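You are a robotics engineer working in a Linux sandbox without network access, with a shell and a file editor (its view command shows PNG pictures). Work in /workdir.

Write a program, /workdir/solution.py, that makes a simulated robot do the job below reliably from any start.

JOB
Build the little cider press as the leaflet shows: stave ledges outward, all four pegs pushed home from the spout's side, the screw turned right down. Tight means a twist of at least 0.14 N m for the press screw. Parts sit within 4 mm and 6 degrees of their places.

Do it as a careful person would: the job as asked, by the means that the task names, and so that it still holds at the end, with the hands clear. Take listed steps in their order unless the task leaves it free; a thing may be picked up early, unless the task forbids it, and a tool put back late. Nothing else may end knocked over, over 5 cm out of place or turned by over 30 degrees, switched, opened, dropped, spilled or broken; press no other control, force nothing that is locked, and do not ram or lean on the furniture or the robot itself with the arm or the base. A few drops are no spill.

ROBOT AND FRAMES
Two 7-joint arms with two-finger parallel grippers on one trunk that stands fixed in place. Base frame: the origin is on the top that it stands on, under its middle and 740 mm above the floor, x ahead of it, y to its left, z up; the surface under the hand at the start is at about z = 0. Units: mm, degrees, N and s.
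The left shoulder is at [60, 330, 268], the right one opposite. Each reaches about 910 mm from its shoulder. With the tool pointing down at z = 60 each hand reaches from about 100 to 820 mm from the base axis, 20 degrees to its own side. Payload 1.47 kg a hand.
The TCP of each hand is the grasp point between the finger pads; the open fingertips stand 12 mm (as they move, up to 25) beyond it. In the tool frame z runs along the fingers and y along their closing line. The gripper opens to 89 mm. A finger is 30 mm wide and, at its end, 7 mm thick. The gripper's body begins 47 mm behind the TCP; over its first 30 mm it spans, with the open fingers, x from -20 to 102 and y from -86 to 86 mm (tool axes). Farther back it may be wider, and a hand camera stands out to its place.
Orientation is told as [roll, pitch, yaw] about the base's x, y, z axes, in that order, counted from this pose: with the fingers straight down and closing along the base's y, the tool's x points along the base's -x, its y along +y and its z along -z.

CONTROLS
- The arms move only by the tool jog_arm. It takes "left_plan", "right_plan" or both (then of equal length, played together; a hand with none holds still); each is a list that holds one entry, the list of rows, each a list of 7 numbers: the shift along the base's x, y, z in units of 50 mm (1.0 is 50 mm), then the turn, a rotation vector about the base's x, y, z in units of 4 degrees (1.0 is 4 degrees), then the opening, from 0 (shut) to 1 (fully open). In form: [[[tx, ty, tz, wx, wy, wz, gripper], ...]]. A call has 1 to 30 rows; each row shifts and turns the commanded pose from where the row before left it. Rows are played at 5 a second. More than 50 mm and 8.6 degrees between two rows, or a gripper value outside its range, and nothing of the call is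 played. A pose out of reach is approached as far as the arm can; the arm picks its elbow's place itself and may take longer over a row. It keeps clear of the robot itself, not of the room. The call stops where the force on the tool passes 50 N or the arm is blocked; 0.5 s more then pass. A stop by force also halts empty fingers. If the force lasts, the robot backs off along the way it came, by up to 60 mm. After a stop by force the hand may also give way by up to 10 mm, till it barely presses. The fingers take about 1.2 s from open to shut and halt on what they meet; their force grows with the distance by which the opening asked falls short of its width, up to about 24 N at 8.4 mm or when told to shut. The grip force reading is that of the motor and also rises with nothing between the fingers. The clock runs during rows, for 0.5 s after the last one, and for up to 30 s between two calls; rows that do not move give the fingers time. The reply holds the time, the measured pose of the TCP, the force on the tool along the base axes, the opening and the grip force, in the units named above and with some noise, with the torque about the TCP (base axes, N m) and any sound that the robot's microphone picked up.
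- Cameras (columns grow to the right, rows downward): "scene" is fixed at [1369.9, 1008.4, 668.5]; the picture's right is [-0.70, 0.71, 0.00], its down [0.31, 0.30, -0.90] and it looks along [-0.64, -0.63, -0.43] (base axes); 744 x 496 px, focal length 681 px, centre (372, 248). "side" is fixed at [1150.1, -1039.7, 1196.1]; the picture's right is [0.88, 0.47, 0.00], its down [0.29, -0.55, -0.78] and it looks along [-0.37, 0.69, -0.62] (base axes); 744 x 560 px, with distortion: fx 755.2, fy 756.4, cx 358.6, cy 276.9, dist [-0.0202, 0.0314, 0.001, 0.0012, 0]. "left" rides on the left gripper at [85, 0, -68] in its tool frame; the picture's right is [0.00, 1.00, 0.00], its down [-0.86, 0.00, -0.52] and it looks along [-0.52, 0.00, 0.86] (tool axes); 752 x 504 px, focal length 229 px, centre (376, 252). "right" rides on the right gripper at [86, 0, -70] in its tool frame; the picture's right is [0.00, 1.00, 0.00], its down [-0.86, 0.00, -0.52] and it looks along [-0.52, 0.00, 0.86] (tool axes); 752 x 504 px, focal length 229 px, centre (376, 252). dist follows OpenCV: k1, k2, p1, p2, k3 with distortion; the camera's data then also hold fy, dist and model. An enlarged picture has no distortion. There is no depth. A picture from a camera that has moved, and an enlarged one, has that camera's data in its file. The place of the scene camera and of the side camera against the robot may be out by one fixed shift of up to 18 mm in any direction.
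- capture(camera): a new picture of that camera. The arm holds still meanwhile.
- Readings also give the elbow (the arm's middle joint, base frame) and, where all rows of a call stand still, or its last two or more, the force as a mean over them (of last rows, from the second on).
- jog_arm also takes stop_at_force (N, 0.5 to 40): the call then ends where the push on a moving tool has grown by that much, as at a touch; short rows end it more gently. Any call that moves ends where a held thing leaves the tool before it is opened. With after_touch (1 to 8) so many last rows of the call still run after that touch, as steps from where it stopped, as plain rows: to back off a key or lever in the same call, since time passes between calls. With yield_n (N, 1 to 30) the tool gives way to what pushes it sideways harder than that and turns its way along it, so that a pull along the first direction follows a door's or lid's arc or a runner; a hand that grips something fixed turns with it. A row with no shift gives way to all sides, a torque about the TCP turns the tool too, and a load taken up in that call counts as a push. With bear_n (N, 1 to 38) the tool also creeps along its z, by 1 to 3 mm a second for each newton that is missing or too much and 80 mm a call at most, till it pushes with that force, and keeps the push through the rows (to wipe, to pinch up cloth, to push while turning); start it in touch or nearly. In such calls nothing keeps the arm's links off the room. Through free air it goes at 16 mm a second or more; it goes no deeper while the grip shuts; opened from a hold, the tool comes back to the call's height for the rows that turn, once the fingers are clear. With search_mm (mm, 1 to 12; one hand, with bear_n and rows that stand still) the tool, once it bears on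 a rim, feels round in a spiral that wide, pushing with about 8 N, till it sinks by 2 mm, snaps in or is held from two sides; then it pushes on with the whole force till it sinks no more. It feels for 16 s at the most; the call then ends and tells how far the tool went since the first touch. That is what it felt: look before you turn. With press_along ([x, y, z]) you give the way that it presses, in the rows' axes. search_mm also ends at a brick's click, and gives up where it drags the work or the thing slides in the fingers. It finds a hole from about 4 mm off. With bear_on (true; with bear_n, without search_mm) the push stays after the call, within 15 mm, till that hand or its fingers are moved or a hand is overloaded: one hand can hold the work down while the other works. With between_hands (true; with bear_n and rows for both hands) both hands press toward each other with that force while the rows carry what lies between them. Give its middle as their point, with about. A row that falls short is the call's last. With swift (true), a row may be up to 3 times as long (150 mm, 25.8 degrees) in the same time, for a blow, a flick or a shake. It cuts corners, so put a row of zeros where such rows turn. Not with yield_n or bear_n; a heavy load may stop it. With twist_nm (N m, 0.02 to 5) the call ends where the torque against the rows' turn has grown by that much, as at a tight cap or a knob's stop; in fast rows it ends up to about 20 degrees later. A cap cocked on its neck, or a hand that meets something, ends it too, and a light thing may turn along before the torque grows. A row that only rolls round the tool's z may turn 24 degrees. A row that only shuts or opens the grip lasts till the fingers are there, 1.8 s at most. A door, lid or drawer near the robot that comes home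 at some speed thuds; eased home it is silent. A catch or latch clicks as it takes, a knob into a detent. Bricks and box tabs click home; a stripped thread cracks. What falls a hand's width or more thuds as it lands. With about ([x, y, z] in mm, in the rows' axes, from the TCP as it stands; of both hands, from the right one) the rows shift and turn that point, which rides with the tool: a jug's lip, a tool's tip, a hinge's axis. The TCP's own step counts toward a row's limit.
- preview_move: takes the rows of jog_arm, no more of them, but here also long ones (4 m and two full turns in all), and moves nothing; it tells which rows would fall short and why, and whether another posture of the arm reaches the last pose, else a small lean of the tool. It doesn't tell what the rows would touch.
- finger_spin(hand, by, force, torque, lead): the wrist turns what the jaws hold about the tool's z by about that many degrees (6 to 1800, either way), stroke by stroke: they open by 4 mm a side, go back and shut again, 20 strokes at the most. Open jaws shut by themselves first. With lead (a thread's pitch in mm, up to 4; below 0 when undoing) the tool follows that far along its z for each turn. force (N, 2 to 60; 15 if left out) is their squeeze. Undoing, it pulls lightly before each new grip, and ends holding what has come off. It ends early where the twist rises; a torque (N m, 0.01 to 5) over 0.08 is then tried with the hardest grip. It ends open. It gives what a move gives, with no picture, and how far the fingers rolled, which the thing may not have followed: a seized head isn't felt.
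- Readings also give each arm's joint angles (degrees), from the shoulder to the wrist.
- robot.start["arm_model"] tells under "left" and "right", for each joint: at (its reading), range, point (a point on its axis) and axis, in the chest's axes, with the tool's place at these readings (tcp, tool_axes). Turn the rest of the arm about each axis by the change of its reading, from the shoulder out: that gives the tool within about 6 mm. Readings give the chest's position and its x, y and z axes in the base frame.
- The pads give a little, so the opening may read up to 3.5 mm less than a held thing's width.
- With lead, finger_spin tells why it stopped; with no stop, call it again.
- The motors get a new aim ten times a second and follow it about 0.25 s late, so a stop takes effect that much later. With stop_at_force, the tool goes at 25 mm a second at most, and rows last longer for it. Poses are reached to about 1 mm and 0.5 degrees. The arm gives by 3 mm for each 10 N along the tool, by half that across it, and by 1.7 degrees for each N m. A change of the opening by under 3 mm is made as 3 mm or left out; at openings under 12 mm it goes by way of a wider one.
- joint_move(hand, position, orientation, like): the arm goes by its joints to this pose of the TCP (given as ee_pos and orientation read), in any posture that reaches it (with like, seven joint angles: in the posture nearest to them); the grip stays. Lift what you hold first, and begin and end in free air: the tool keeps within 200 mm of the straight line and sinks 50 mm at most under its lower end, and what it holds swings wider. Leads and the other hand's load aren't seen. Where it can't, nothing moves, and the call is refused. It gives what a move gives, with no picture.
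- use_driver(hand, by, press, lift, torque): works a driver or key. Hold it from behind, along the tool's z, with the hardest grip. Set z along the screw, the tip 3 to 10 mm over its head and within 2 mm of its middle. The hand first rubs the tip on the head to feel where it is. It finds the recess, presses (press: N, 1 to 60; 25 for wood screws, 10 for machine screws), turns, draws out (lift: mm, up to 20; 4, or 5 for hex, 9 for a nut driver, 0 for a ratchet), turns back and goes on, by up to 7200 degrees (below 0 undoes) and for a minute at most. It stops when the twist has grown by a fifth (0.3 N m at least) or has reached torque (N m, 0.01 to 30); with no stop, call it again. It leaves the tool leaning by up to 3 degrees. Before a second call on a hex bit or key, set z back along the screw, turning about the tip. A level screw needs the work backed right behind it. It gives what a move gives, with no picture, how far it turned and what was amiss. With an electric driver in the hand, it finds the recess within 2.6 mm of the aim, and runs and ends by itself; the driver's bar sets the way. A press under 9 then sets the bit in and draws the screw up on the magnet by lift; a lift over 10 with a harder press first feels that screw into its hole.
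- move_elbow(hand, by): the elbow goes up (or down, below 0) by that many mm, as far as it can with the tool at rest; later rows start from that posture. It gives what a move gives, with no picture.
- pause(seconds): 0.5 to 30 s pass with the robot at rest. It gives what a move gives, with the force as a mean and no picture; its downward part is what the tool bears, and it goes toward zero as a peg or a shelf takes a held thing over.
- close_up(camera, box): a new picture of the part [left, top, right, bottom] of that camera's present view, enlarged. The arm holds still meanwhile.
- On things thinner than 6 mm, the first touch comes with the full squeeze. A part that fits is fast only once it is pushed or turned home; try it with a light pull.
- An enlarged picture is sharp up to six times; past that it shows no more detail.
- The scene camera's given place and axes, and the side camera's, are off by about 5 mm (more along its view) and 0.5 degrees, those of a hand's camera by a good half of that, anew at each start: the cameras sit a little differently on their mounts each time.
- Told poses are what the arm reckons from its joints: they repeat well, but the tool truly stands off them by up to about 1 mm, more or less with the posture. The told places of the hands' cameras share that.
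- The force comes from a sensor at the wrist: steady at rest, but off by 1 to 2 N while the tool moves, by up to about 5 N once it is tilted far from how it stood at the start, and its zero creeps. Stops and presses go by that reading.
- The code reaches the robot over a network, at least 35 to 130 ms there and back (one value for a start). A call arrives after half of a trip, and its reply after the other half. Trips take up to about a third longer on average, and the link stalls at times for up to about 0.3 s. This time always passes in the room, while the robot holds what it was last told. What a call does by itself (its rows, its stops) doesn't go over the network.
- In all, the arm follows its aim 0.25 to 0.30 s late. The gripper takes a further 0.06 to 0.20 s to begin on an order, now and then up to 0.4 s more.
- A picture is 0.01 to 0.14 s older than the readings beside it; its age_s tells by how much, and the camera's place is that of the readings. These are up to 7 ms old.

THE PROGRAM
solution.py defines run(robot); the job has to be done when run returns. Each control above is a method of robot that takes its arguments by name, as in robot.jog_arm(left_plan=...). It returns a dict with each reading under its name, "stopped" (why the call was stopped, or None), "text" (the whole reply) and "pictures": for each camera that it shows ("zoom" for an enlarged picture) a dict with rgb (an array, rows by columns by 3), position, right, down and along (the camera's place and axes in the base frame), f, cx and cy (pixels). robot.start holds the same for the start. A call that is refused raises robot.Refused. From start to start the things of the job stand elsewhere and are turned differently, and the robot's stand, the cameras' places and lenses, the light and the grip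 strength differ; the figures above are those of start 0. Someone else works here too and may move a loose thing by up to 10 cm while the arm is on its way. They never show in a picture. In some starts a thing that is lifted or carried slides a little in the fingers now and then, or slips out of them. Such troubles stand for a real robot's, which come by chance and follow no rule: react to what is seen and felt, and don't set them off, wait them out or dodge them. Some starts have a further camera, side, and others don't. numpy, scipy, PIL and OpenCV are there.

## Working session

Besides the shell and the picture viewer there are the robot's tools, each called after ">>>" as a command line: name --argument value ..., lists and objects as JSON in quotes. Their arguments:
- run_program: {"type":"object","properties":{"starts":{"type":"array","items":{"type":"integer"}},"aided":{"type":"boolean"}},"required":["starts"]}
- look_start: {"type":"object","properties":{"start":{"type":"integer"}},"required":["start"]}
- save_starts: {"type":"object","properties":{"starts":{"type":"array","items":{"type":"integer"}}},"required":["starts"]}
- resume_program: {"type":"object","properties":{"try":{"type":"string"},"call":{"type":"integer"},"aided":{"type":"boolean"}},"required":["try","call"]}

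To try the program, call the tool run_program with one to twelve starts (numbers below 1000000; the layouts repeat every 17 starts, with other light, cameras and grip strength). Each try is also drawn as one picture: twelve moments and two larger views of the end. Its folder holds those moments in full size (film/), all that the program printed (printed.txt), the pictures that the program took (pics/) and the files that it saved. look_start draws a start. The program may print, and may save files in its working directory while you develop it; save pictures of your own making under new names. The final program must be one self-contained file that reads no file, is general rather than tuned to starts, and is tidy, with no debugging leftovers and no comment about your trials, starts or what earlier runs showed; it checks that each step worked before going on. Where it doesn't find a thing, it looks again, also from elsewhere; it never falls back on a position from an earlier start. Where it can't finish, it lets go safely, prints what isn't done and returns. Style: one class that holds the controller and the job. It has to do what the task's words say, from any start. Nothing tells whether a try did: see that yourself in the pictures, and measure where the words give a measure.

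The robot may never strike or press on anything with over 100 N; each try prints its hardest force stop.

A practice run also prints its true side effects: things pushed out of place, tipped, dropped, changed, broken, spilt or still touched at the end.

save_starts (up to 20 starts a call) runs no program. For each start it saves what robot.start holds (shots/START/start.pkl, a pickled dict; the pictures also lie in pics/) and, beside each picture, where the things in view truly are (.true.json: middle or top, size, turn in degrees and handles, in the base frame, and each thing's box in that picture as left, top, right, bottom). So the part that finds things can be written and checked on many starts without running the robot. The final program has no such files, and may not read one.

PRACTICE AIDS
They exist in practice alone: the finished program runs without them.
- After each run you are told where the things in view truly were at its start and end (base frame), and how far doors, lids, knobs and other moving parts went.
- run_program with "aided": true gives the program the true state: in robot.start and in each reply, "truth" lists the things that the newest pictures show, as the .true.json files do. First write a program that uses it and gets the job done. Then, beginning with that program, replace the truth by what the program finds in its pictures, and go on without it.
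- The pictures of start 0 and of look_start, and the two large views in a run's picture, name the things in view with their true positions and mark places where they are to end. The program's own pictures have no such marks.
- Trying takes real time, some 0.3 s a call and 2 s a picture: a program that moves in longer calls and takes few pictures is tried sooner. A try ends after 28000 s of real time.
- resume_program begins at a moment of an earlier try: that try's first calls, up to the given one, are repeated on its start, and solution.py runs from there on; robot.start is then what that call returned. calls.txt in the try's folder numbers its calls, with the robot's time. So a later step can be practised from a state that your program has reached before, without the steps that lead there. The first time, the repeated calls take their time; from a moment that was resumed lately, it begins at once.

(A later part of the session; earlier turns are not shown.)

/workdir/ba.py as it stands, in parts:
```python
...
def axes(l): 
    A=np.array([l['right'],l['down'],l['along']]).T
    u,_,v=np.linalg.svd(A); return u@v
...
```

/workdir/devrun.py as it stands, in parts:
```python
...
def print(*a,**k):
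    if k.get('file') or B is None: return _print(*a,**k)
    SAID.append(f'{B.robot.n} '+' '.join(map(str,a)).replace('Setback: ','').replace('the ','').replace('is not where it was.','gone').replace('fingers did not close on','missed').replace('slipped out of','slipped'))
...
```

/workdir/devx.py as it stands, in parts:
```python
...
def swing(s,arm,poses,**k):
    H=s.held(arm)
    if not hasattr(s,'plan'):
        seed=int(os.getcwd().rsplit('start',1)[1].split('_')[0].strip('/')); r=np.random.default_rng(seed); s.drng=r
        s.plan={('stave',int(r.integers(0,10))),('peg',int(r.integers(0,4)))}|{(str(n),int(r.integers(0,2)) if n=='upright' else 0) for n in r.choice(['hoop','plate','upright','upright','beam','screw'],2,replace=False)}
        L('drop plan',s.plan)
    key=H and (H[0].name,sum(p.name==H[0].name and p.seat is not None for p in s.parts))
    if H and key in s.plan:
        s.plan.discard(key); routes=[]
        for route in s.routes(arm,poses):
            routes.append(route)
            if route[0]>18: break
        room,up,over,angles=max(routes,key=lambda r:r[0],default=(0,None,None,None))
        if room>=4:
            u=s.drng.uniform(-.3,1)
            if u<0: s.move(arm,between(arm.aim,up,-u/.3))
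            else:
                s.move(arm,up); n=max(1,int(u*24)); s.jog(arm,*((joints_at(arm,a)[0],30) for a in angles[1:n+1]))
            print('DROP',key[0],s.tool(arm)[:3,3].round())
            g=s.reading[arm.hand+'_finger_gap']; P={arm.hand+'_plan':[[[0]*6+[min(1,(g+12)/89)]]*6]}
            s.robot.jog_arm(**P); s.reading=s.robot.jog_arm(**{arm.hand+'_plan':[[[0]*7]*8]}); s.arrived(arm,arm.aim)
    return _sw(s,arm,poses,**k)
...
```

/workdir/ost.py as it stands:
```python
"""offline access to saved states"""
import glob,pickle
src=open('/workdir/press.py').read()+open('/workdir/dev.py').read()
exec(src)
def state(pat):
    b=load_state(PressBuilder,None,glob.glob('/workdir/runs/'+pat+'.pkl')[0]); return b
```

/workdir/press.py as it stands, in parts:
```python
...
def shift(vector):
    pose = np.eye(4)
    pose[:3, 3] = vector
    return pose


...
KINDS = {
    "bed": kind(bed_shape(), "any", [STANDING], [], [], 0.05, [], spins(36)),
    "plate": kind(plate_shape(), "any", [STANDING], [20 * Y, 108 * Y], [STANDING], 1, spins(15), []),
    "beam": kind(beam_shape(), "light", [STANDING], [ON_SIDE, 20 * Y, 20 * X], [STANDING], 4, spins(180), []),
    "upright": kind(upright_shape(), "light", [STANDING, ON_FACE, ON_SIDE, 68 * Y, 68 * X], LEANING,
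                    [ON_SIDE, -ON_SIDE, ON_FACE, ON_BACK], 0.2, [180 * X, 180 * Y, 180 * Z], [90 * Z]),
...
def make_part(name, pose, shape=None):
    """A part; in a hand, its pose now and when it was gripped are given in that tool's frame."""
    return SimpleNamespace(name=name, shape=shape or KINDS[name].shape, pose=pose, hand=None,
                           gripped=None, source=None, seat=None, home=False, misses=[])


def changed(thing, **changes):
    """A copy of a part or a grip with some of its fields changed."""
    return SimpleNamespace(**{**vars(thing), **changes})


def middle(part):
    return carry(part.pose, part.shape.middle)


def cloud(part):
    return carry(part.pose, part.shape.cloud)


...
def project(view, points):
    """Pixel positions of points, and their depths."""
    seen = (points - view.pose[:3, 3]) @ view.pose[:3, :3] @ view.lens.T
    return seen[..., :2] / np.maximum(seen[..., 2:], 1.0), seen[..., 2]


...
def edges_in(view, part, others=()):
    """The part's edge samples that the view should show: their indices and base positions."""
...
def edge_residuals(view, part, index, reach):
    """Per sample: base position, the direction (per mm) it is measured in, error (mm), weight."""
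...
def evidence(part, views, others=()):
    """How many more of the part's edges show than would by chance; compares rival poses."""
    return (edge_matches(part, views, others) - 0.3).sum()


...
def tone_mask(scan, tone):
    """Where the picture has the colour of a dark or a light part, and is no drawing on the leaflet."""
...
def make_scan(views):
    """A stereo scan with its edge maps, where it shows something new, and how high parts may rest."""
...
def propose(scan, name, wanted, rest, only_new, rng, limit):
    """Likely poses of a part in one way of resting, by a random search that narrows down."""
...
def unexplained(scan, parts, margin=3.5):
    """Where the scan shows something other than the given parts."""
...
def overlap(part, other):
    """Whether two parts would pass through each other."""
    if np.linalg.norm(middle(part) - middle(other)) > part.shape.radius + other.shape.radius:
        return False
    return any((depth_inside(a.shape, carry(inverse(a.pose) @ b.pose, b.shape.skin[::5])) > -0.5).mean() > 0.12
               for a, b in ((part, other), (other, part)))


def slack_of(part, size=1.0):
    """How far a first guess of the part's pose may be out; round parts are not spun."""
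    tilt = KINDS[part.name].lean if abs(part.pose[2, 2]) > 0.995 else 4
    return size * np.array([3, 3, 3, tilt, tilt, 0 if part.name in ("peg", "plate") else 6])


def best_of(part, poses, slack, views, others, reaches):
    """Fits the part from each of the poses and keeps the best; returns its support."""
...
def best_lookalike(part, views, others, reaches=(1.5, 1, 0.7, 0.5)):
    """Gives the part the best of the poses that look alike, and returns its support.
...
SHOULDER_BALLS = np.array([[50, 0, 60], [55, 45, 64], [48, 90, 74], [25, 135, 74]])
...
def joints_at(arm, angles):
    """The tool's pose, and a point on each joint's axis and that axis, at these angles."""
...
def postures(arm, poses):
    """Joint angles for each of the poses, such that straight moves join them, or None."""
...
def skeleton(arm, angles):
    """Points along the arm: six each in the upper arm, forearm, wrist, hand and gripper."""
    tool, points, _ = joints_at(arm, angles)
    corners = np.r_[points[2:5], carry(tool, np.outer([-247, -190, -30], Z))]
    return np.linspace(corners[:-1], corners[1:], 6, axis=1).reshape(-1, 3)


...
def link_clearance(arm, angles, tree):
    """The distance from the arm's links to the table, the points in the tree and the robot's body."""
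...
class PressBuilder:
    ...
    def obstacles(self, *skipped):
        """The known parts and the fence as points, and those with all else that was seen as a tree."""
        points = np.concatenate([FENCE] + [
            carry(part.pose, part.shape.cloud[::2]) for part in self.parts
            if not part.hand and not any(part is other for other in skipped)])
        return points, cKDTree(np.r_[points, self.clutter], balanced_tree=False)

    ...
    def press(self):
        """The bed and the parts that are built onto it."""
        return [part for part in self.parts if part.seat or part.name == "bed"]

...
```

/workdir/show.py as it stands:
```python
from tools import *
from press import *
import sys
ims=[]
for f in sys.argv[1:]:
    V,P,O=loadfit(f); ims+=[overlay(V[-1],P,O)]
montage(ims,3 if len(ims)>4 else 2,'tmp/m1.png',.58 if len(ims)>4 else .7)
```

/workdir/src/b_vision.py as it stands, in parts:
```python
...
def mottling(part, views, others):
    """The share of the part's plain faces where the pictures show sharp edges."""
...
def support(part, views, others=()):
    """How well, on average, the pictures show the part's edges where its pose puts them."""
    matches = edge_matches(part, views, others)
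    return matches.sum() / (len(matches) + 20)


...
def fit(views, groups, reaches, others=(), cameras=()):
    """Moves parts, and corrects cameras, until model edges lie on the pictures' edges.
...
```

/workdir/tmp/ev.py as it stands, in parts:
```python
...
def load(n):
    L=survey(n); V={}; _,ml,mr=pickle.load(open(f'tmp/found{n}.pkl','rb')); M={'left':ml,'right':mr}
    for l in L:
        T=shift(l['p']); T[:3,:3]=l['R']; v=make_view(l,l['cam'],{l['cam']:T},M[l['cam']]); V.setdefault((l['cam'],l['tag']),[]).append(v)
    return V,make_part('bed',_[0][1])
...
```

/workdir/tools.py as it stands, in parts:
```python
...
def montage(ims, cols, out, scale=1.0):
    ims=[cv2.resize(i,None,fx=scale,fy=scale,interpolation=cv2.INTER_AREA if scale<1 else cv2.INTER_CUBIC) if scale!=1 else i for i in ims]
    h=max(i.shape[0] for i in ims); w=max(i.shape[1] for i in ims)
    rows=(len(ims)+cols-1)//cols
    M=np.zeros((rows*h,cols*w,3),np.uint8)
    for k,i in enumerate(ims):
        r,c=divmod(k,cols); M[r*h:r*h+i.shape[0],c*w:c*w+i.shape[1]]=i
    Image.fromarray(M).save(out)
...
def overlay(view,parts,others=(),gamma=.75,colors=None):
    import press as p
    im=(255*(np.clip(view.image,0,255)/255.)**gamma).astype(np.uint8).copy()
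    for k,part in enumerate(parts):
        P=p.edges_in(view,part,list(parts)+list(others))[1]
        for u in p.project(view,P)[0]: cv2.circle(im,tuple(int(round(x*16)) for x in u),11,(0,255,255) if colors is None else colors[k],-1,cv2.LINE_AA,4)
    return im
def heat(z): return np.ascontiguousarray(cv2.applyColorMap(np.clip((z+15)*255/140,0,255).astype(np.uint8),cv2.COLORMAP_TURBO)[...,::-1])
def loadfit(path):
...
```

```bash
cd /workdir; cat > tmp/t27.py <<'E'
from ost import *
b=state('038_start160/state393'); arm=b.arms['right']; a=np.array(b.reading['right_joint angles']); tree=b.obstacles()[1]
mine=postures(arm,[arm.aim])[0]
for nm,q in (('true',a),('mine',mine)):
    _,j,ax=joints_at(arm,q); balls=j[1]+np.sign(arm.axes[0,2])*SHOULDER_BALLS[:,:2]@ax[1:3]
    d,i=tree.query(balls); print(nm,q.round(),link_clearance(arm,q,tree),d-SHOULDER_BALLS[:,2],tree.data[i[-1]]); sk=skeleton(arm,q); print(sk[:13:2].round(),tree.query(sk[:12])[0].round())
print(b.reading['right_elbow'])
E
./p tmp/t27.py; ./lh 038_start157 340 350 150;  ./lh 038_start157 545 1040 110 | grep -v 'sits True' | awk '/enter False/{n++; if(n%5)next} {print}' | head -50
```

```text
true [ -34.   51.  -15.  105.   52.  115. -169.] -55 [16.1  -2.14 10.07 55.13] [ 164.67 -272.21  265.41]
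[[ 250. -456.  452.]
 [ 258. -468.  436.]
 [ 265. -480.  420.]
 [ 269. -485.  412.]
 [ 316. -560.  303.]
 [ 363. -635.  194.]
 [ 386. -672.  139.]] [275. 275. 275. 276. 277. 278. 278. 293. 299. 287. 292. 313.]
mine [ -43.   50.   -5.  106.   48.  110. -165.] 9.079751870100822 [11.35  1.55 20.28 67.75] [ 164.67 -272.21  265.41]
[[ 225. -482.  457.]
 [ 234. -492.  441.]
 [ 242. -503.  425.]
 [ 247. -508.  417.]
 [ 300. -574.  305.]
 [ 354. -640.  193.]
 [ 380. -673.  138.]] [290. 290. 290. 290. 290. 291. 291. 303. 314. 298. 298. 314.]
[269.0, -486.0, 412.2]
341 #  enter True [ 0.04  0.55 -1.18  0.02  0.   -0.09]
343 #  sits True short -0.4
343 # 345 aside stave
343 # inspect stave ([500.7, 698.7, 0.8], [172.8, 86.0, 82.7]) left grip ([-24.9, 0.0, 15.0], [0.0, 90.0, 0.0]) 27
349 #  fit inspect stave [  6.27  -0.34  91.19 179.29   2.34   1.63] s0.45/0.39
349 # EXC the stave is not where it was
549 # 550 survey_again [452. 198.   0.] new [] missing {} 27
549 # 550 aside upright
549 # inspect upright ([528.7, 588.7, 25.1], [-52.7, 17.6, 77.3]) left grip ([0.0, 12.4, 101.0], [-90.0, 90.0,
554 #  fit inspect upright [ 0.04  0.8  -1.01  0.73 -0.02 -0.26] s0.68/0.66
560 # EXC the upright slipped out of the left hand
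561 # inspect plate ([468.9, 455.4, 11.0], [81.4, -0.2, -0.2]) left grip ([0.0, 0.0, 98.8], [-135.0, 0.0, -180
566 #  fit inspect plate [ 0.04 -0.39 -0.23  0.24  0.16 -0.  ] s0.70/0.63
572 # put plate left cost 0.2 [11]
583 #  enter True [-0.26 -0.56  0.41  0.02 -0.09 -0.07]
597 # 598 survey_again [460. 524.  91.] new [('upright', ([529.4, 589.4, 21.8], [-60.2, 12.0, 74.7]), np.float
597 # inspect upright ([529.4, 589.4, 21.8], [-60.2, 12.0, 74.7]) left grip ([-18.0, 0.0, 160.4], [180.0, 60.0
602 #  fit inspect upright [-0.07 -1.24 -0.16  0.12  0.11  0.98] s0.67/0.64
607 # inspect upright ([313.5, 338.9, -0.1], [96.0, -0.1, -0.0]) left grip ([0.0, -8.2, 164.2], [-90.0, 30.0, 
612 #  fit inspect upright [ 0.46 -0.6   0.75 -0.02  0.05 -1.01] s0.61/0.67
618 # put upright left cost 4.9 [12]
668 #  enter False [-0.26  0.35 10.56  0.19  0.13 -0.12]
716 #  enter False [ 0.07 -0.59 15.28 -0.13 -0.04  0.04]
762 #  enter False [ 0.25  0.16 16.51  0.08 -0.72 -0.03]
794 # 795 survey_again [442.  81.  22.] new [] missing {} 14
794 # EXC the upright did not go into its place
794 # put upright left cost 0.5 [13]
826 #  enter False [-0.21 -0.4  16.26  0.12 -0.24 -0.07]
861 # 862 survey_again [463. 316.  22.] new [] missing {} 16
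861 # EXC the upright did not go into its place
861 # put upright left cost 4.1 [12]
891 # 892 survey_again [441.  81.  22.] new [] missing {} 18
891 # EXC the upright did not go into its place
891 # put upright left cost 6.0 [12]
912 #  enter False [ 0.34 -0.51 24.48 -0.08  0.05 -0.12]
959 #  enter False [ 0.65 -1.85 24.45 -0.29 -0.53 -0.03]
1003 # 1004 survey_again [442.  81.  22.] new [] missing {} 14
1003 # EXC the upright did not go into its place
1003 # put upright left cost 6.5 [13]
1022 #  enter True [ 0.    0.03 -3.98 -0.05 -0.37  0.21]
1024 #  sits False short 29.4
1024 # EXC the upright does not sit in its place
1024 # inspect upright ([463.4, 315.0, 51.2], [86.1, 0.4, -0.3]) left grip ([0.0, 0.0, 180.8], [180.0, 0.0, 18
1031 #  fit inspect upright [-3.12 -5.37  1.9   0.04 -0.07  1.82] s0.29/0.24
1031 # EXC the upright is not where it was
```

```bash
cd /workdir; cat > tmp/sco.py <<'E'
from ost import *
import tools,re
def load_scan(run,n):
    V,(P,O)=pickle.load(open(f'runs/{run}/fit{n:04d}_scan.pkl','rb'))
    views=[SimpleNamespace(**{**v,'image':cv2.GaussianBlur(cv2.imdecode(v['image'],1).astype(np.float32),(0,0),.7)}) for v in V]
    ns=sorted(int(re.findall(r'state(\d+)',f)[0]) for f in glob.glob(f'runs/{run}/state*.pkl'))
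    b=state(f'{run}/state{max(k for k in ns if k<n)}'); scan=make_scan(views)
    scan.new=np.isinf(cKDTree(b.clutter).query(scan.points,distance_upper_bound=8)[0]); scan.ceiling=max(cloud(p)[:,2].max()+10 for p in b.press())
    return b,scan
E
cat > tmp/t28.py <<'E'
exec(open('tmp/sco.py').read())
b,scan=load_scan('038_start153',288); known=[p for p in b.parts if not p.hand]; name='stave'
wanted=tone_mask(scan,'light')&unexplained(scan,known)
im=scan.view.image; h=cv2.resize(tools.heat(scan.points[...,2]/1.3)*scan.sure[...,None],None,fx=2,fy=2,interpolation=0); w=cv2.resize(np.uint8(np.dstack([wanted,wanted&scan.new,wanted&scan.sure])*255),None,fx=2,fy=2,interpolation=0)
for k,rest in enumerate(KINDS[name].rests+KINDS[name].fallen):
    for pose,score in propose(scan,name,wanted,rest,True,b.rng,3)[:2]:
        p=make_part(name,pose); ov=[o.name for o in known if overlap(p,o)]; fit(scan.views,[([p],slack_of(p))],(3,2,1.5,1,.7,.5),known); s=support(p,scan.views,known)
        if score>.8: print(k,middle(p).round(),round(score,2),ov,round(s,2),round(best_lookalike(p,scan.views,known),2),round(mottling(p,scan.views,known),2),[o.name for o in known if overlap(p,o)])
tools.montage([im,h,w],2,'tmp/m1.png')
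E
./p tmp/t28.py; grep -A16 '^def mottling' src/b_vision.py
```

```text
0 [477. 199.  45.] 1.39 ['bed'] 0.38 0.39 0.0 ['bed']
0 [487. 190.  45.] 1.35 ['bed'] 0.38 0.38 0.0 ['bed']
1 [297. 180.   1.] 1.5 [] 0.55 0.55 0.0 []
1 [297. 192.   1.] 1.42 [] 0.51 0.5 0.01 []
2 [297. 192.   1.] 1.49 [] 0.49 0.5 0.01 []
2 [297. 302.   1.] 1.4 [] 0.48 0.48 0.0 []
3 [510. 183.  80.] 1.58 ['bed'] 0.4 0.43 0.02 ['bed']
3 [516. 190.  62.] 1.33 ['bed'] 0.5 0.5 0.0 ['bed']
4 [497. 187.  49.] 1.36 ['bed'] 0.27 0.26 0.0 ['bed']
4 [507. 183.  66.] 0.91 ['bed'] 0.37 0.35 0.02 ['bed']
5 [502. 204.  46.] 1.27 ['bed'] 0.38 0.38 0.0 ['bed']
6 [511. 183.  77.] 1.22 ['bed'] 0.33 0.15 0.19 ['bed']
6 [522. 180.  67.] 1.07 ['bed'] 0.27 -0.04 0.31 ['bed']
7 [352. 410.  21.] 0.85 [] 0.34 0.26 0.09 []
7 [ 609. -105.   17.] 0.85 [] 0.52 0.13 0.41 []
def mottling(part, views, others):
    """The share of the part's plain faces where the pictures show sharp edges."""
    inner = cKDTree(part.shape.points).query(part.shape.skin)[0] > 4
    points, normals = carry(part.pose, part.shape.skin[inner]), part.shape.skin_normals[inner] @ part.pose[:3, :3].T
    marked = [np.zeros(30)]
    for view in views:
        facing = points[(unit(view.pose[:3, 3] - points) * normals).sum(1) > 0.5]
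        pixels, depths = project(view, facing[unhidden(view, facing, [part, *others])])
        if len(pixels):
            window = np.ones([2 + int(2.5 * view.lens[0, 0] / depths.mean())] * 2)
            spread = cv2.morphologyEx(np.log(view.image + 15.0), cv2.MORPH_GRADIENT, window)
            marked.append(spread[tuple(np.int32(pixels + 0.5).T[::-1])].max(1) > 0.4)
    return np.concatenate(marked).mean()


def match_edges(view, points, tangents, reach):
    """Looks across each edge sample, within about its reach in pixels, for an edge in the picture.
```

View /workdir/tmp/m1.png

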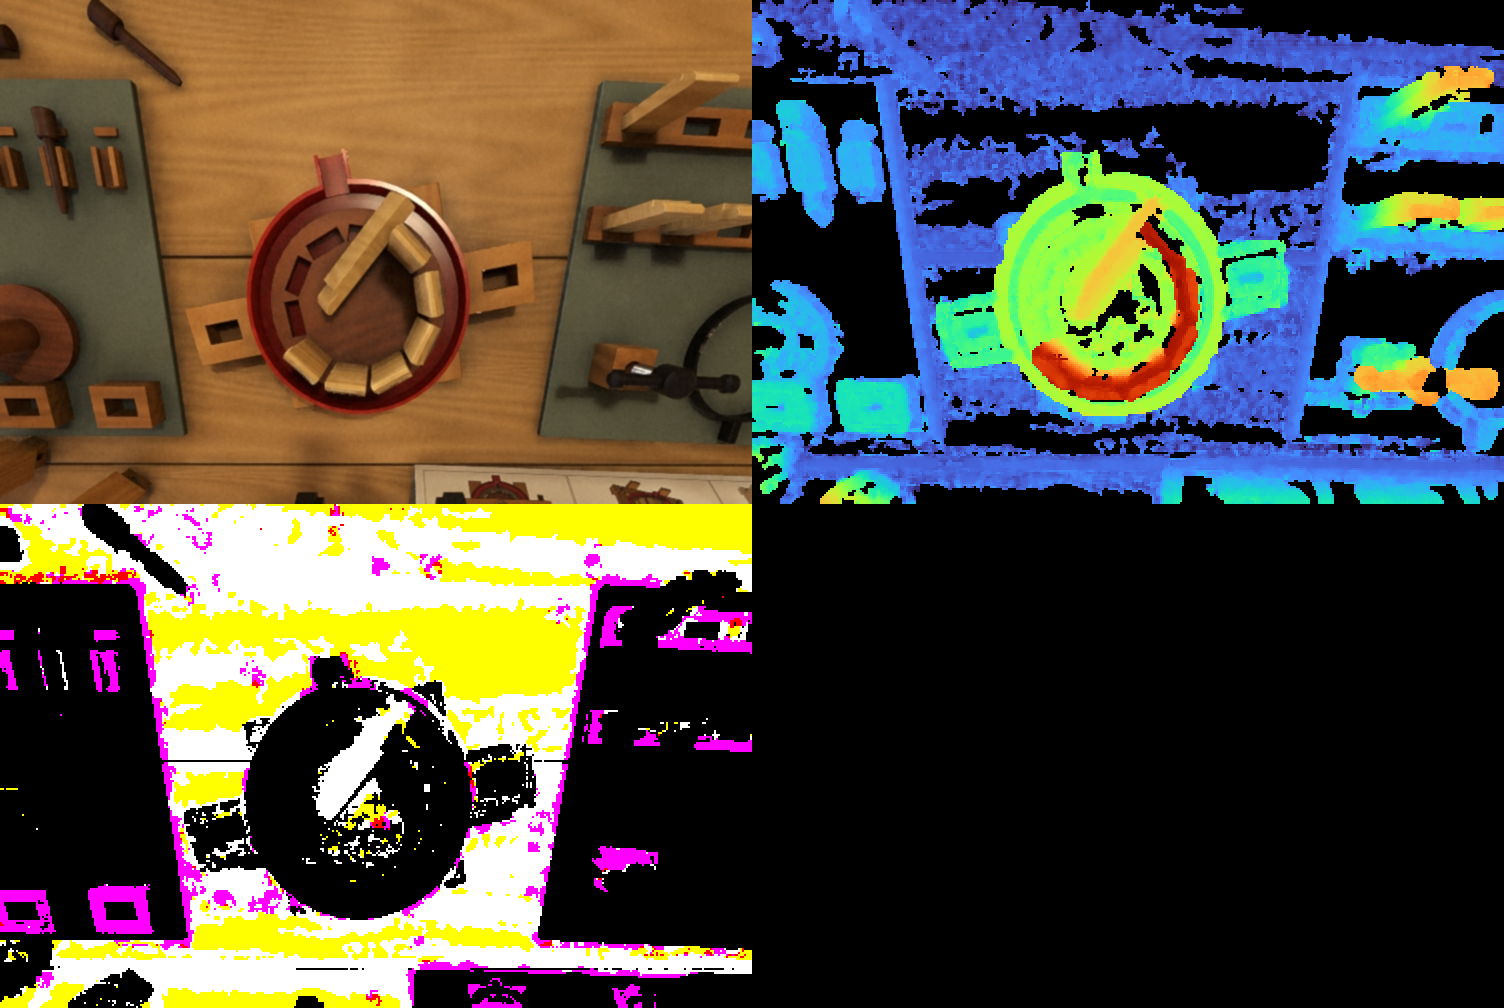

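```bash
cd /workdir; cat > tmp/t29.py <<'E'
exec(open('tmp/sco.py').read())
import ast
def P(p,e): 
    T=shift(p); T[:3,:3]=Rotation.from_euler('ZYX',e,degrees=True).as_matrix(); return T
def standing_out(part,view):
    hull=cv2.convexHull(np.int32(project(view,cloud(part))[0])); m=cv2.fillPoly(np.zeros(view.image.shape[:2],np.uint8),[hull],1)
    ins=cv2.erode(m,np.ones((5,5)))>0; out=(cv2.dilate(m,np.ones((31,31)))>cv2.dilate(m,np.ones((7,7))))
    if ins.sum()<5: return np.zeros(3)
    return np.log((np.median(view.image[ins],0)+15)/(np.median(view.image[out],0)+15))
ims=[]
for f in sorted(glob.glob('runs/03[78]*/log.txt'))[int(sys.argv[1])::2]:
    run=f.split('/')[1]
    for l in open(f):
        if 'survey_again' in l and "('stave'" in l:
            n=int(l.split()[1]); new=eval(l[l.index('new')+4:l.index('missing')])
            V,_=pickle.load(open(f'runs/{run}/fit{n:04d}_scan.pkl','rb')); views=[SimpleNamespace(**{**v,'image':cv2.GaussianBlur(cv2.imdecode(v['image'],1).astype(np.float32),(0,0),.7)}) for v in V]
            for nm,(p,e),s in new:
                q=make_part('stave',P(p,e))
                if nm!='stave' or q.pose[2,2]>.9: continue
                acr=[]
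                for v in views:
                    idx=edges_in(v,q,[])[0]; idx=idx[abs(q.shape.tangents[idx,2])<.5]
                    if len(idx): acr.append(edge_residuals(v,q,idx,.6)[3])
                print(run[4:],n,middle(q).round(),s,'across',np.concatenate(acr).mean().round(2),'col',standing_out(q,views[0]),'low',cloud(q)[:,2].min().round(1))
                u=project(views[0],middle(q)[None])[0][0].astype(int); im=np.pad(tools.overlay(views[0],[q]),((90,90),(90,90),(0,0)))[max(u[1],0):u[1]+180,max(u[0],0):u[0]+180].copy(); cv2.putText(im,f'{run[9:]} {n}',(3,15),0,.5,(255,255,255),1); ims.append(im)
tools.montage(ims,8,f'tmp/a{sys.argv[1]}.png')
E
./p tmp/t29.py 0 > tmp/o0 & ./p tmp/t29.py 1 > tmp/o1; wait; cat tmp/o0 tmp/o1; ./p -c "
import tools,numpy as np
from PIL import Image
tools.montage([np.array(Image.open(f'tmp/a{k}.png')) for k in (0,1)],1,'tmp/m1.png')"
```

```text
start146 128 [297. 134.   3.] 0.51 across 0.2 col [-0.12 -0.13 -0.14] low -5.3
start153 288 [298. 211.   2.] 0.49 across 0.14 col [-0.07 -0.07 -0.06] low -5.0
start153 436 [326. -61.   1.] 0.44 across 0.18 col [ 0.14  0.01 -0.27] low -5.7
start153 582 [298. 238.   2.] 0.49 across 0.14 col [-0. -0. -0.] low -5.0
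start155 166 [656.  11.   6.] 0.59 across 0.59 col [0.14 0.18 0.13] low -0.1
start159 335 [482. 200.  75.] 0.57 across 0.37 col [0.62 0.75 0.55] low 69.6
start159 357 [469. 198.  75.] 0.67 across 0.54 col [0.59 0.71 0.52] low 67.8
start159 379 [485. 200.  74.] 0.67 across 0.59 col [0.56 0.68 0.46] low 66.8
start159 390 [469. 198.  75.] 0.68 across 0.54 col [0.58 0.69 0.49] low 67.4
start159 460 [322. 432.   1.] 0.52 across 0.08 col [0.23 0.19 0.02] low -6.3
start161 365 [509. -36.  25.] 0.66 across 0.6 col [0.69 0.46 0.19] low 8.8
start161 401 [642. 116.   6.] 0.7 across 0.67 col [0.12 0.16 0.13] low -1.1
start137 325 [577. 328.   7.] 0.75 across 0.6 col [0.32 0.39 0.37] low -2.8
start137 366 [540. 343.   7.] 0.72 across 0.59 col [0.63 0.53 0.38] low -1.8
start137 366 [584. 323.   3.] 0.72 across 0.57 col [0.28 0.34 0.3 ] low -5.7
start137 407 [535. 344.  18.] 0.68 across 0.62 col [0.66 0.46 0.29] low 6.6
start142 137 [ 677. -214.   10.] 0.63 across 0.53 col [0.33 0.45 0.43] low -0.2
start154 215 [455. 178.  77.] 0.54 across 0.4 col [0.5  0.69 0.56] low 70.7
start154 252 [640. 207.   5.] 0.59 across 0.49 col [0.19 0.27 0.28] low -7.5
start154 432 [642. 174.   6.] 0.65 across 0.61 col [0.14 0.19 0.17] low 0.0
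start154 458 [634.  94.   5.] 0.66 across 0.51 col [0.16 0.2  0.15] low -3.0
start158 238 [471. -75.  25.] 0.71 across 0.57 col [0.73 0.49 0.2 ] low 11.6
start160 141 [542.  74.  10.] 0.64 across 0.44 col [0.24 0.32 0.32] low -3.3
start162 356 [602.  83.  13.] 0.68 across 0.55 col [0.19 0.23 0.2 ] low -1.2
```

View /workdir/tmp/m1.png

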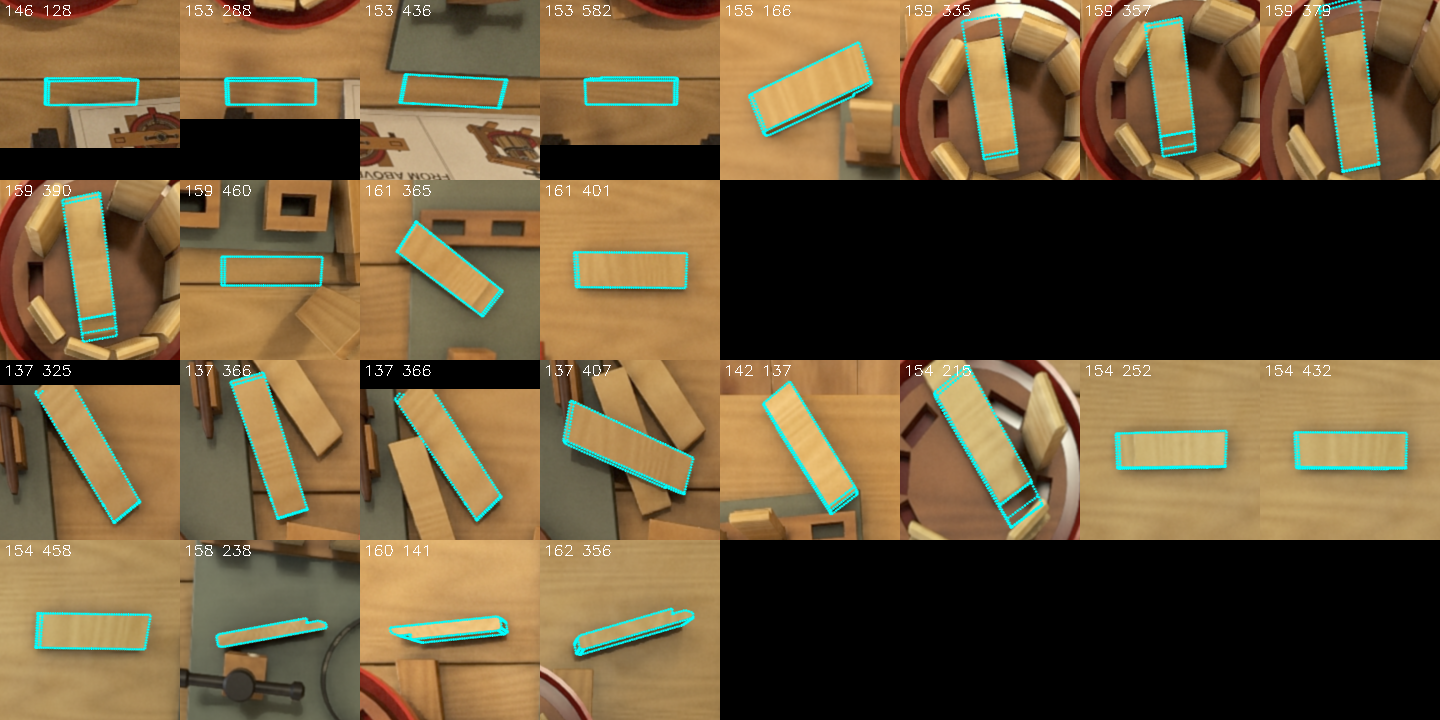

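```bash
cd /workdir; ./lh 038_start154 200 520 175 | grep -v 'fit inspect' | awk '/aside|EXC|survey/{k=5} k-->0' | head -60;  ./lh 038_start161 350 440 175 | grep -v 'fit inspect' | awk '/aside|EXC|survey/{k=5} k-->0' | head -24
```

```text
201 # EXC the stave slipped out of the right hand
214 # 215 survey_again [424. 155. 270.] new [('stave', ([495.3, 204.8, 76.3], [78.1, -89.2, -44.5]), np.float64(0.54))] missing {} 84
214 # 215 aside stave
214 # inspect stave ([495.3, 204.8, 76.3], [78.1, -89.2, -44.5]) left grip ([20.9, 0.0, 15.0], [0.0, -90.0, 0.0]) 27
225 # put stave left cost 21.6 ([640.0, 238.0, 5.5], [90.0, -90.0, 0.0])
233 #  enter True [-0.4  -1.   -0.11  0.04 -0.2   0.  ]
235 #  sits True short [ 1.51  0.48  0.32  0.1  -1.2   0.31]
240 # EXC the stave is not where it was
251 # 252 survey_again [640. 191.   6.] new [('stave', ([640.7, 254.3, -1.8], [-69.5, 81.7, 21.0]), np.float64(0.59))] missing {} 45
251 # inspect stave ([545.2, -176.1, 11.7], [3.0, 0.2, -0.4]) right grip ([0.0, 0.0, 91.0], [90.0, 0.0, 180.0]) 11
264 # put stave right cost 4.0 [3]
274 #  enter True [-0.14 -0.62 -0.84 -0.26  0.07 -0.2 ]
276 #  sits True short -0.4
398 # 400 aside stave
398 # inspect stave ([640.7, 254.3, -1.8], [-69.5, 81.7, 21.0]) left grip ([-20.2, 0.0, 67.4], [0.0, -75.0, 180.0]) 27
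410 # put stave left cost 7.4 ([640.0, 130.0, 0.0], [-90.0, 0.0, 0.0])
418 #  enter True [-0.21  0.61  0.35  0.05 -0.09 -0.02]
420 #  sits False short [-0.64  0.7  -0.86  0.49  0.44 -0.09]
420 # EXC the stave does not sit in its place
431 # 432 survey_again [640. 130.  47.] new [('stave', ([643.0, 221.8, 5.8], [-26.8, 88.4, 64.0]), np.float64(0.65))] missing {} 52
431 # 432 aside stave
431 # inspect stave ([643.0, 221.8, 5.8], [-26.8, 88.4, 64.0]) left grip ([-22.1, 0.0, 67.9], [0.0, -75.0, 180.0]) 27
442 # 442 aside stave
442 # inspect stave ([642.5, 220.5, 6.8], [102.7, 89.5, -166.5]) left grip ([-27.9, 0.0, 69.5], [0.0, -75.0, 180.0]) 27
446 # EXC the stave is not where it was
457 # 458 survey_again [640. 170.   7.] new [('stave', ([635.1, 141.7, 4.7], [-0.8, 80.3, 90.0]), np.float64(0.66))] missing {} 38
457 # 458 aside stave
457 # inspect stave ([635.1, 141.7, 4.7], [-0.8, 80.3, 90.0]) left grip ([-27.9, 0.0, 69.5], [0.0, -75.0, 180.0]) 27
462 # inspect stave ([633.6, 140.3, 6.6], [126.3, 89.4, -143.0]) left grip ([-24.1, 0.0, 68.4], [0.0, -75.0, 180.0]) 27
473 # put stave left cost 9.5 ([640.0, 100.0, 0.0], [-90.0, 0.0, 0.0])
474 #  no swing left ([632.8, 71.6, 150.0], [-90.9, 15.5, 179.5]) ([640.0, 124.1, 108.8], [-90.0, -75.0, 180.0])
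353 # EXC the stave slipped out of the left hand
364 # 365 survey_again [543. -21. 273.] new [('stave', ([482.6, -75.4, 15.2], [21.6, 76.4, -34.1]), np.float64(0.66))] missing {} 38
364 # 365 aside stave
364 # inspect stave ([482.6, -75.4, 15.2], [21.6, 76.4, -34.1]) left grip ([-20.2, 0.0, 67.4], [0.0, -75.0, 180.0]) 27
375 # put stave left cost 6.4 ([640.0, 70.0, 0.0], [-90.0, 0.0, 0.0])
376 #  no swing left ([515.0, -21.7, 180.0], [53.1, 3.4, 170.9]) ([640.0, 90.4, 107.6], [-90.0, -75.0, 180.0])
386 #  enter True [ 0.49  0.37  4.62  0.06 -0.29 -0.22]
388 # EXC the stave does not sit in its place
400 # 401 survey_again [640.  70.  49.] new [('stave', ([642.6, 163.7, 5.9], [-2.0, 83.4, 88.3]), np.float64(0.7))] missing {} 59
400 # 401 aside stave
400 # inspect stave ([642.6, 163.7, 5.9], [-2.0, 83.4, 88.3]) left grip ([-24.1, 0.0, 68.4], [0.0, -75.0, 180.0]) 27
411 # put stave left cost 10.3 ([670.0, 220.0, 0.0], [-90.0, 0.0, 0.0])
419 #  enter True [-0.36 -0.33 -1.4  -0.16  0.2   0.12]
421 #  sits True short [-0.37 -0.3   1.28  0.17  0.35  0.26]
```

```bash
cd /workdir; ./lg 038_start154 404 421 150; ./lg 038_start161 378 388 150; ls runs/038_start154/fit04[012]* runs/038_start161/fit03[78]* | xargs -n1 basename | tr '\n' ' '; ./p show.py '038_start154/fit041*held*' '038_start154/fit042*sits*' '038_start161/fit038*held*' '038_start161/fit038*sits*'
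```

```text
404 l 707.1 [636.4,183.8,76.4] [-3.1,-7.2,90.0] F [-0.6,-0.05,-1.14] T [0.02,-0.11,-0.05] g 34.7 
# fit inspect stave [-3.45 -0.64 2.31 -0.24 3.14 -1.77] s0.56/0.64
406 l 710.2 [638.1,179.0,71.7] [-1.3,-10.3,90.1] F [-0.77,0.49,-1.18] T [-0.07,-0.15,-0.07] g 34.7 
407 l 713.1 [638.8,186.9,27.2] [-1.3,-10.3,90.1] F [-0.69,0.08,-1.08] T [0.0,-0.11,-0.06] g 34.7 
408 l 715.0 [638.8,186.7,27.5] [-1.3,-10.3,90.1] F [-0.98,0.06,-0.54] T [0.0,-0.1,-0.06] g 27.2 
409 l 716.8 [638.6,187.2,35.7] [-1.3,-10.3,90.1] F [-0.74,0.36,-1.34] T [-0.02,-0.09,-0.07] g 27.2 
410 l 719.5 [639.0,187.3,72.5] [-1.3,-10.3,90.1] F [-0.67,0.2,-1.23] T [0.01,-0.1,-0.06] g 27.2 
# put stave left cost 7.4 ([640.0,130.0,0.0],[-90.0,0.0,0.0])
411 l 721.7 [639.1,187.4,150.6] [-1.3,-10.3,90.1] F [-1.0,0.19,-0.82] T [0.01,-0.08,-0.05] g 27.2 
412 joint l 724.3 [639.8,149.7,150.1] [-0.3,75.1,89.7] F [0.7,-1.2,-1.0] T [-0.05,0.04,-0.16] g 26.9 
413 l 726.0 [639.7,150.2,107.3] [-0.3,75.1,89.7] F [1.03,-0.61,-1.05] T [-0.01,0.05,-0.2] g 26.9 
# fit held stave [ 0.12 -0.05 2.48 -0.02 -0.02 -0.05] s0.48 56s
415 l 742.1 [639.8,151.5,73.7] [-0.3,75.1,89.7] F [1.08,-0.76,-0.84] T [-0.04,0.05,-0.25] g 26.9 
417 l 743.7 [640.1,153.0,71.4] [-0.3,75.1,89.7] F [1.23,-0.67,-0.73] T [0.01,0.05,-0.22] g 26.9 
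418 l 745.9 [640.5,152.7,69.7] [-0.4,75.1,89.6] F [1.4,-1.2,-0.1] T [-0.03,0.06,-0.26] g 26.9 ["row 8: F
# enter True [-0.21 0.61 0.35 0.05 -0.09 -0.02]
419 l 747.6 [640.5,152.8,69.7] [-0.4,75.1,89.5] F [1.17,-0.83,-0.48] T [0.01,0.06,-0.22] g 36.0 
420 l 749.7 [640.1,200.8,82.1] [-0.4,75.1,89.5] F [1.25,-0.73,-0.66] T [-0.05,0.06,-0.26] g 36.0 
# fit sits stave [-0.43 0.08 -2.71 0.43 0.53 -0.07] s0.21
# sits False short [-0.64 0.7 -0.86 0.49 0.44 -0.09]
# EXC the stave does not sit in its place
#state 421 ['stave']
378 l 611.5 [407.8,131.8,478.1] [0.0,0.2,150.2] F [0.18,0.38,-0.43] T [-0.04,0.02,-0.01] g 26.9 
379 joint l 615.3 [639.8,90.2,107.6] [0.3,74.9,90.3] F [0.2,-0.2,-0.8] T [-0.06,0.01,-0.03] g 26.9 
380 l 616.5 [640.1,90.5,107.9] [0.4,74.9,90.4] F [0.27,-0.2,-0.76] T [-0.07,0.01,-0.03] g 26.9 
# fit held stave [ 5.05 0.02 0.04 -0.01 -3.41 0. ] s0.54 55s
382 l 630.8 [640.2,91.1,102.0] [0.2,78.4,90.2] F [0.18,-0.26,-0.66] T [-0.06,0.01,-0.05] g 26.9 
383 l 633.2 [640.2,91.2,68.3] [0.2,78.3,90.2] F [0.26,-0.15,-0.57] T [-0.02,0.01,-0.02] g 26.9 
385 l 634.5 [640.3,91.5,68.0] [-0.2,78.6,89.6] F [0.3,0.0,0.3] T [-0.09,0.0,-0.06] g 26.9 ["row 3: F
386 l 635.8 [640.4,91.5,67.9] [-0.3,78.7,89.5] F [0.4,-0.1,0.7] T [-0.07,0.0,-0.07] g 26.9 ["row 4: F
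# enter True [ 0.49 0.37 4.62 0.06 -0.29 -0.22]
387 l 637.2 [640.4,91.5,67.9] [-0.3,78.7,89.5] F [0.3,0.01,-0.3] T [-0.05,0.01,-0.04] g 36.0 
388 l 639.4 [640.0,141.4,77.5] [-0.3,78.7,89.5] F [0.06,-0.03,-0.36] T [-0.04,0.0,-0.02] g 36.0 
# fit sits stave [-0.69 0.96 -5.48 1.05 0.28 -0.08] s0.26
# sits False short [-0.16 1.33 0.64 1.11 -0.01 -0.29]
# EXC the stave does not sit in its place
#state 389 ['stave']
fit0400_sits.pkl fit0405_inspect.pkl fit0414_held.pkl fit0421_sits.pkl fit0370_inspect.pkl fit0381_held.pkl fit0389_sits.pkl 
```

View /workdir/tmp/m1.png

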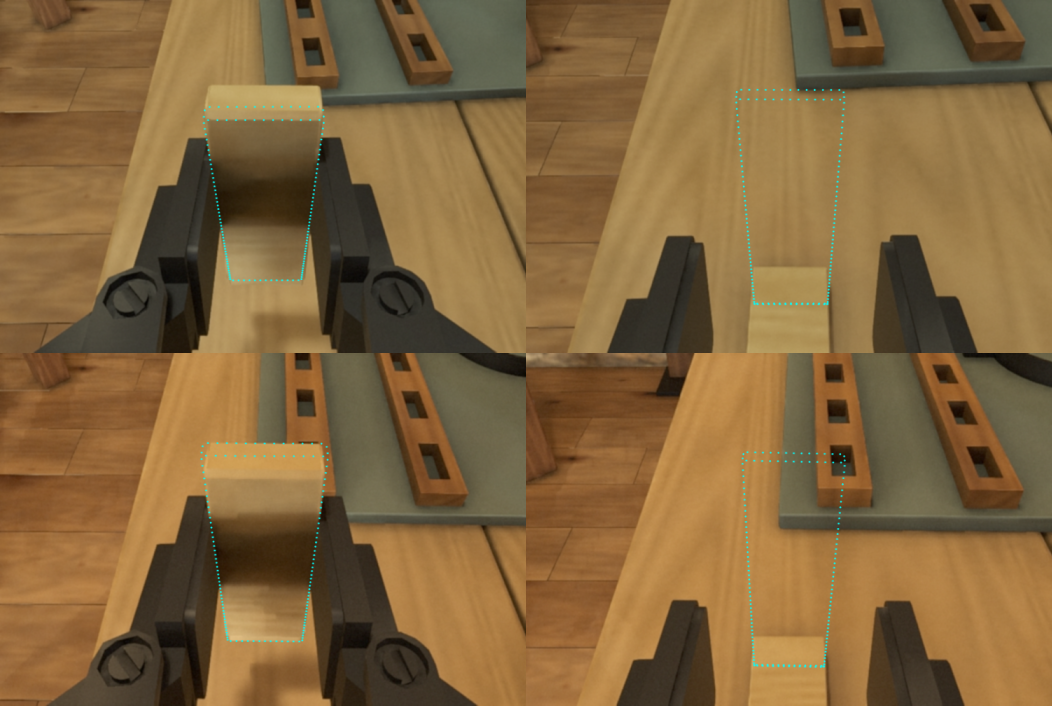

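```bash
cd /workdir; cat > tmp/t30.py <<'E'
import tools,glob,numpy as np,time,sys,re
from press import *
np.set_printoptions(suppress=True,linewidth=200,precision=2)
ims=[]
for f in sorted(glob.glob('runs/03[78]_start*/fit*_inspect.pkl'))[int(sys.argv[1])::2]:
    import pickle
    _,(PP,_)=pickle.load(open(f,'rb'))
    if PP[0][0]!='stave' or PP[0][1][2,2]>.9: continue
    V,P,O=tools.loadfit(f[5:]); p=P[0]
    if support(p,V,O)<.5: continue
    out=[];t0=time.time()
    for t in [np.eye(4),*KINDS['stave'].lookalikes]:
        q=changed(p); s=best_of(q,[p.pose@t@shift(z*Z) for z in range(-16,17,4)],slack_of(p,.7),V,O,(2,1.5,1,.7,.5,.3)); out.append((evidence(q,V,O),s,q))
    k=int(np.argmax([o[0] for o in out])); print(f[9:25],round(evidence(p,V,O)),np.array([o[0] for o in out]).round(),np.array([o[1] for o in out]),k,round(time.time()-t0))
    for v in V:
        im=tools.overlay(v,[out[k][2]]); im=cv2.resize(im,None,fx=.5,fy=.5,interpolation=cv2.INTER_AREA); cv2.putText(im,f[14:25]+f' {k}',(3,15),0,.5,(255,255,255),1); ims.append(im)
tools.montage(ims,4,f'tmp/a{sys.argv[1]}.png')
E
./p tmp/t30.py 0 > tmp/o0 & ./p tmp/t30.py 1 > tmp/o1; wait; cat tmp/o0 tmp/o1
```

```text
start153/fit0441 76 [77. 76. 76. 67.] [0.55 0.54 0.53 0.47] 0 1
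start154/fit0220 133 [133. 163. 143. 137.] [0.63 0.7  0.72 0.75] 1 1
start154/fit0405 130 [130. 107. 139. 127.] [0.63 0.56 0.61 0.64] 2 1
start154/fit0468 151 [151. 135. 104. 113.] [0.68 0.64 0.53 0.53] 0 1
start155/fit0271 138 [138. 127. 113. 121.] [0.65 0.61 0.55 0.56] 0 1
start158/fit0367 184 [184. 130. 131. 133.] [0.73 0.62 0.62 0.63] 0 1
start161/fit0406 156 [156. 139. 121. 135.] [0.69 0.65 0.57 0.58] 0 1
start142/fit0142 174 [174. 157. 136. 145.] [0.76 0.71 0.63 0.61] 0 1
start154/fit0241 116 [116. 143. 121. 120.] [0.55 0.64 0.63 0.67] 1 1
start154/fit0437 155 [155. 133. 103. 121.] [0.69 0.63 0.52 0.55] 0 1
start154/fit0463 156 [156. 132.  98. 117.] [0.69 0.63 0.51 0.54] 0 1
start155/fit0250 135 [135. 123. 114. 124.] [0.71 0.69 0.59 0.61] 0 1
start160/fit0376 155 [155. 109. 108. 110.] [0.71 0.57 0.57 0.56] 0 1
start161/fit0370 138 [137. 126. 129. 137.] [0.65 0.61 0.58 0.58] 0 1
start162/fit0433 177 [177. 128. 118. 124.] [0.75 0.61 0.59 0.58] 0 1
```

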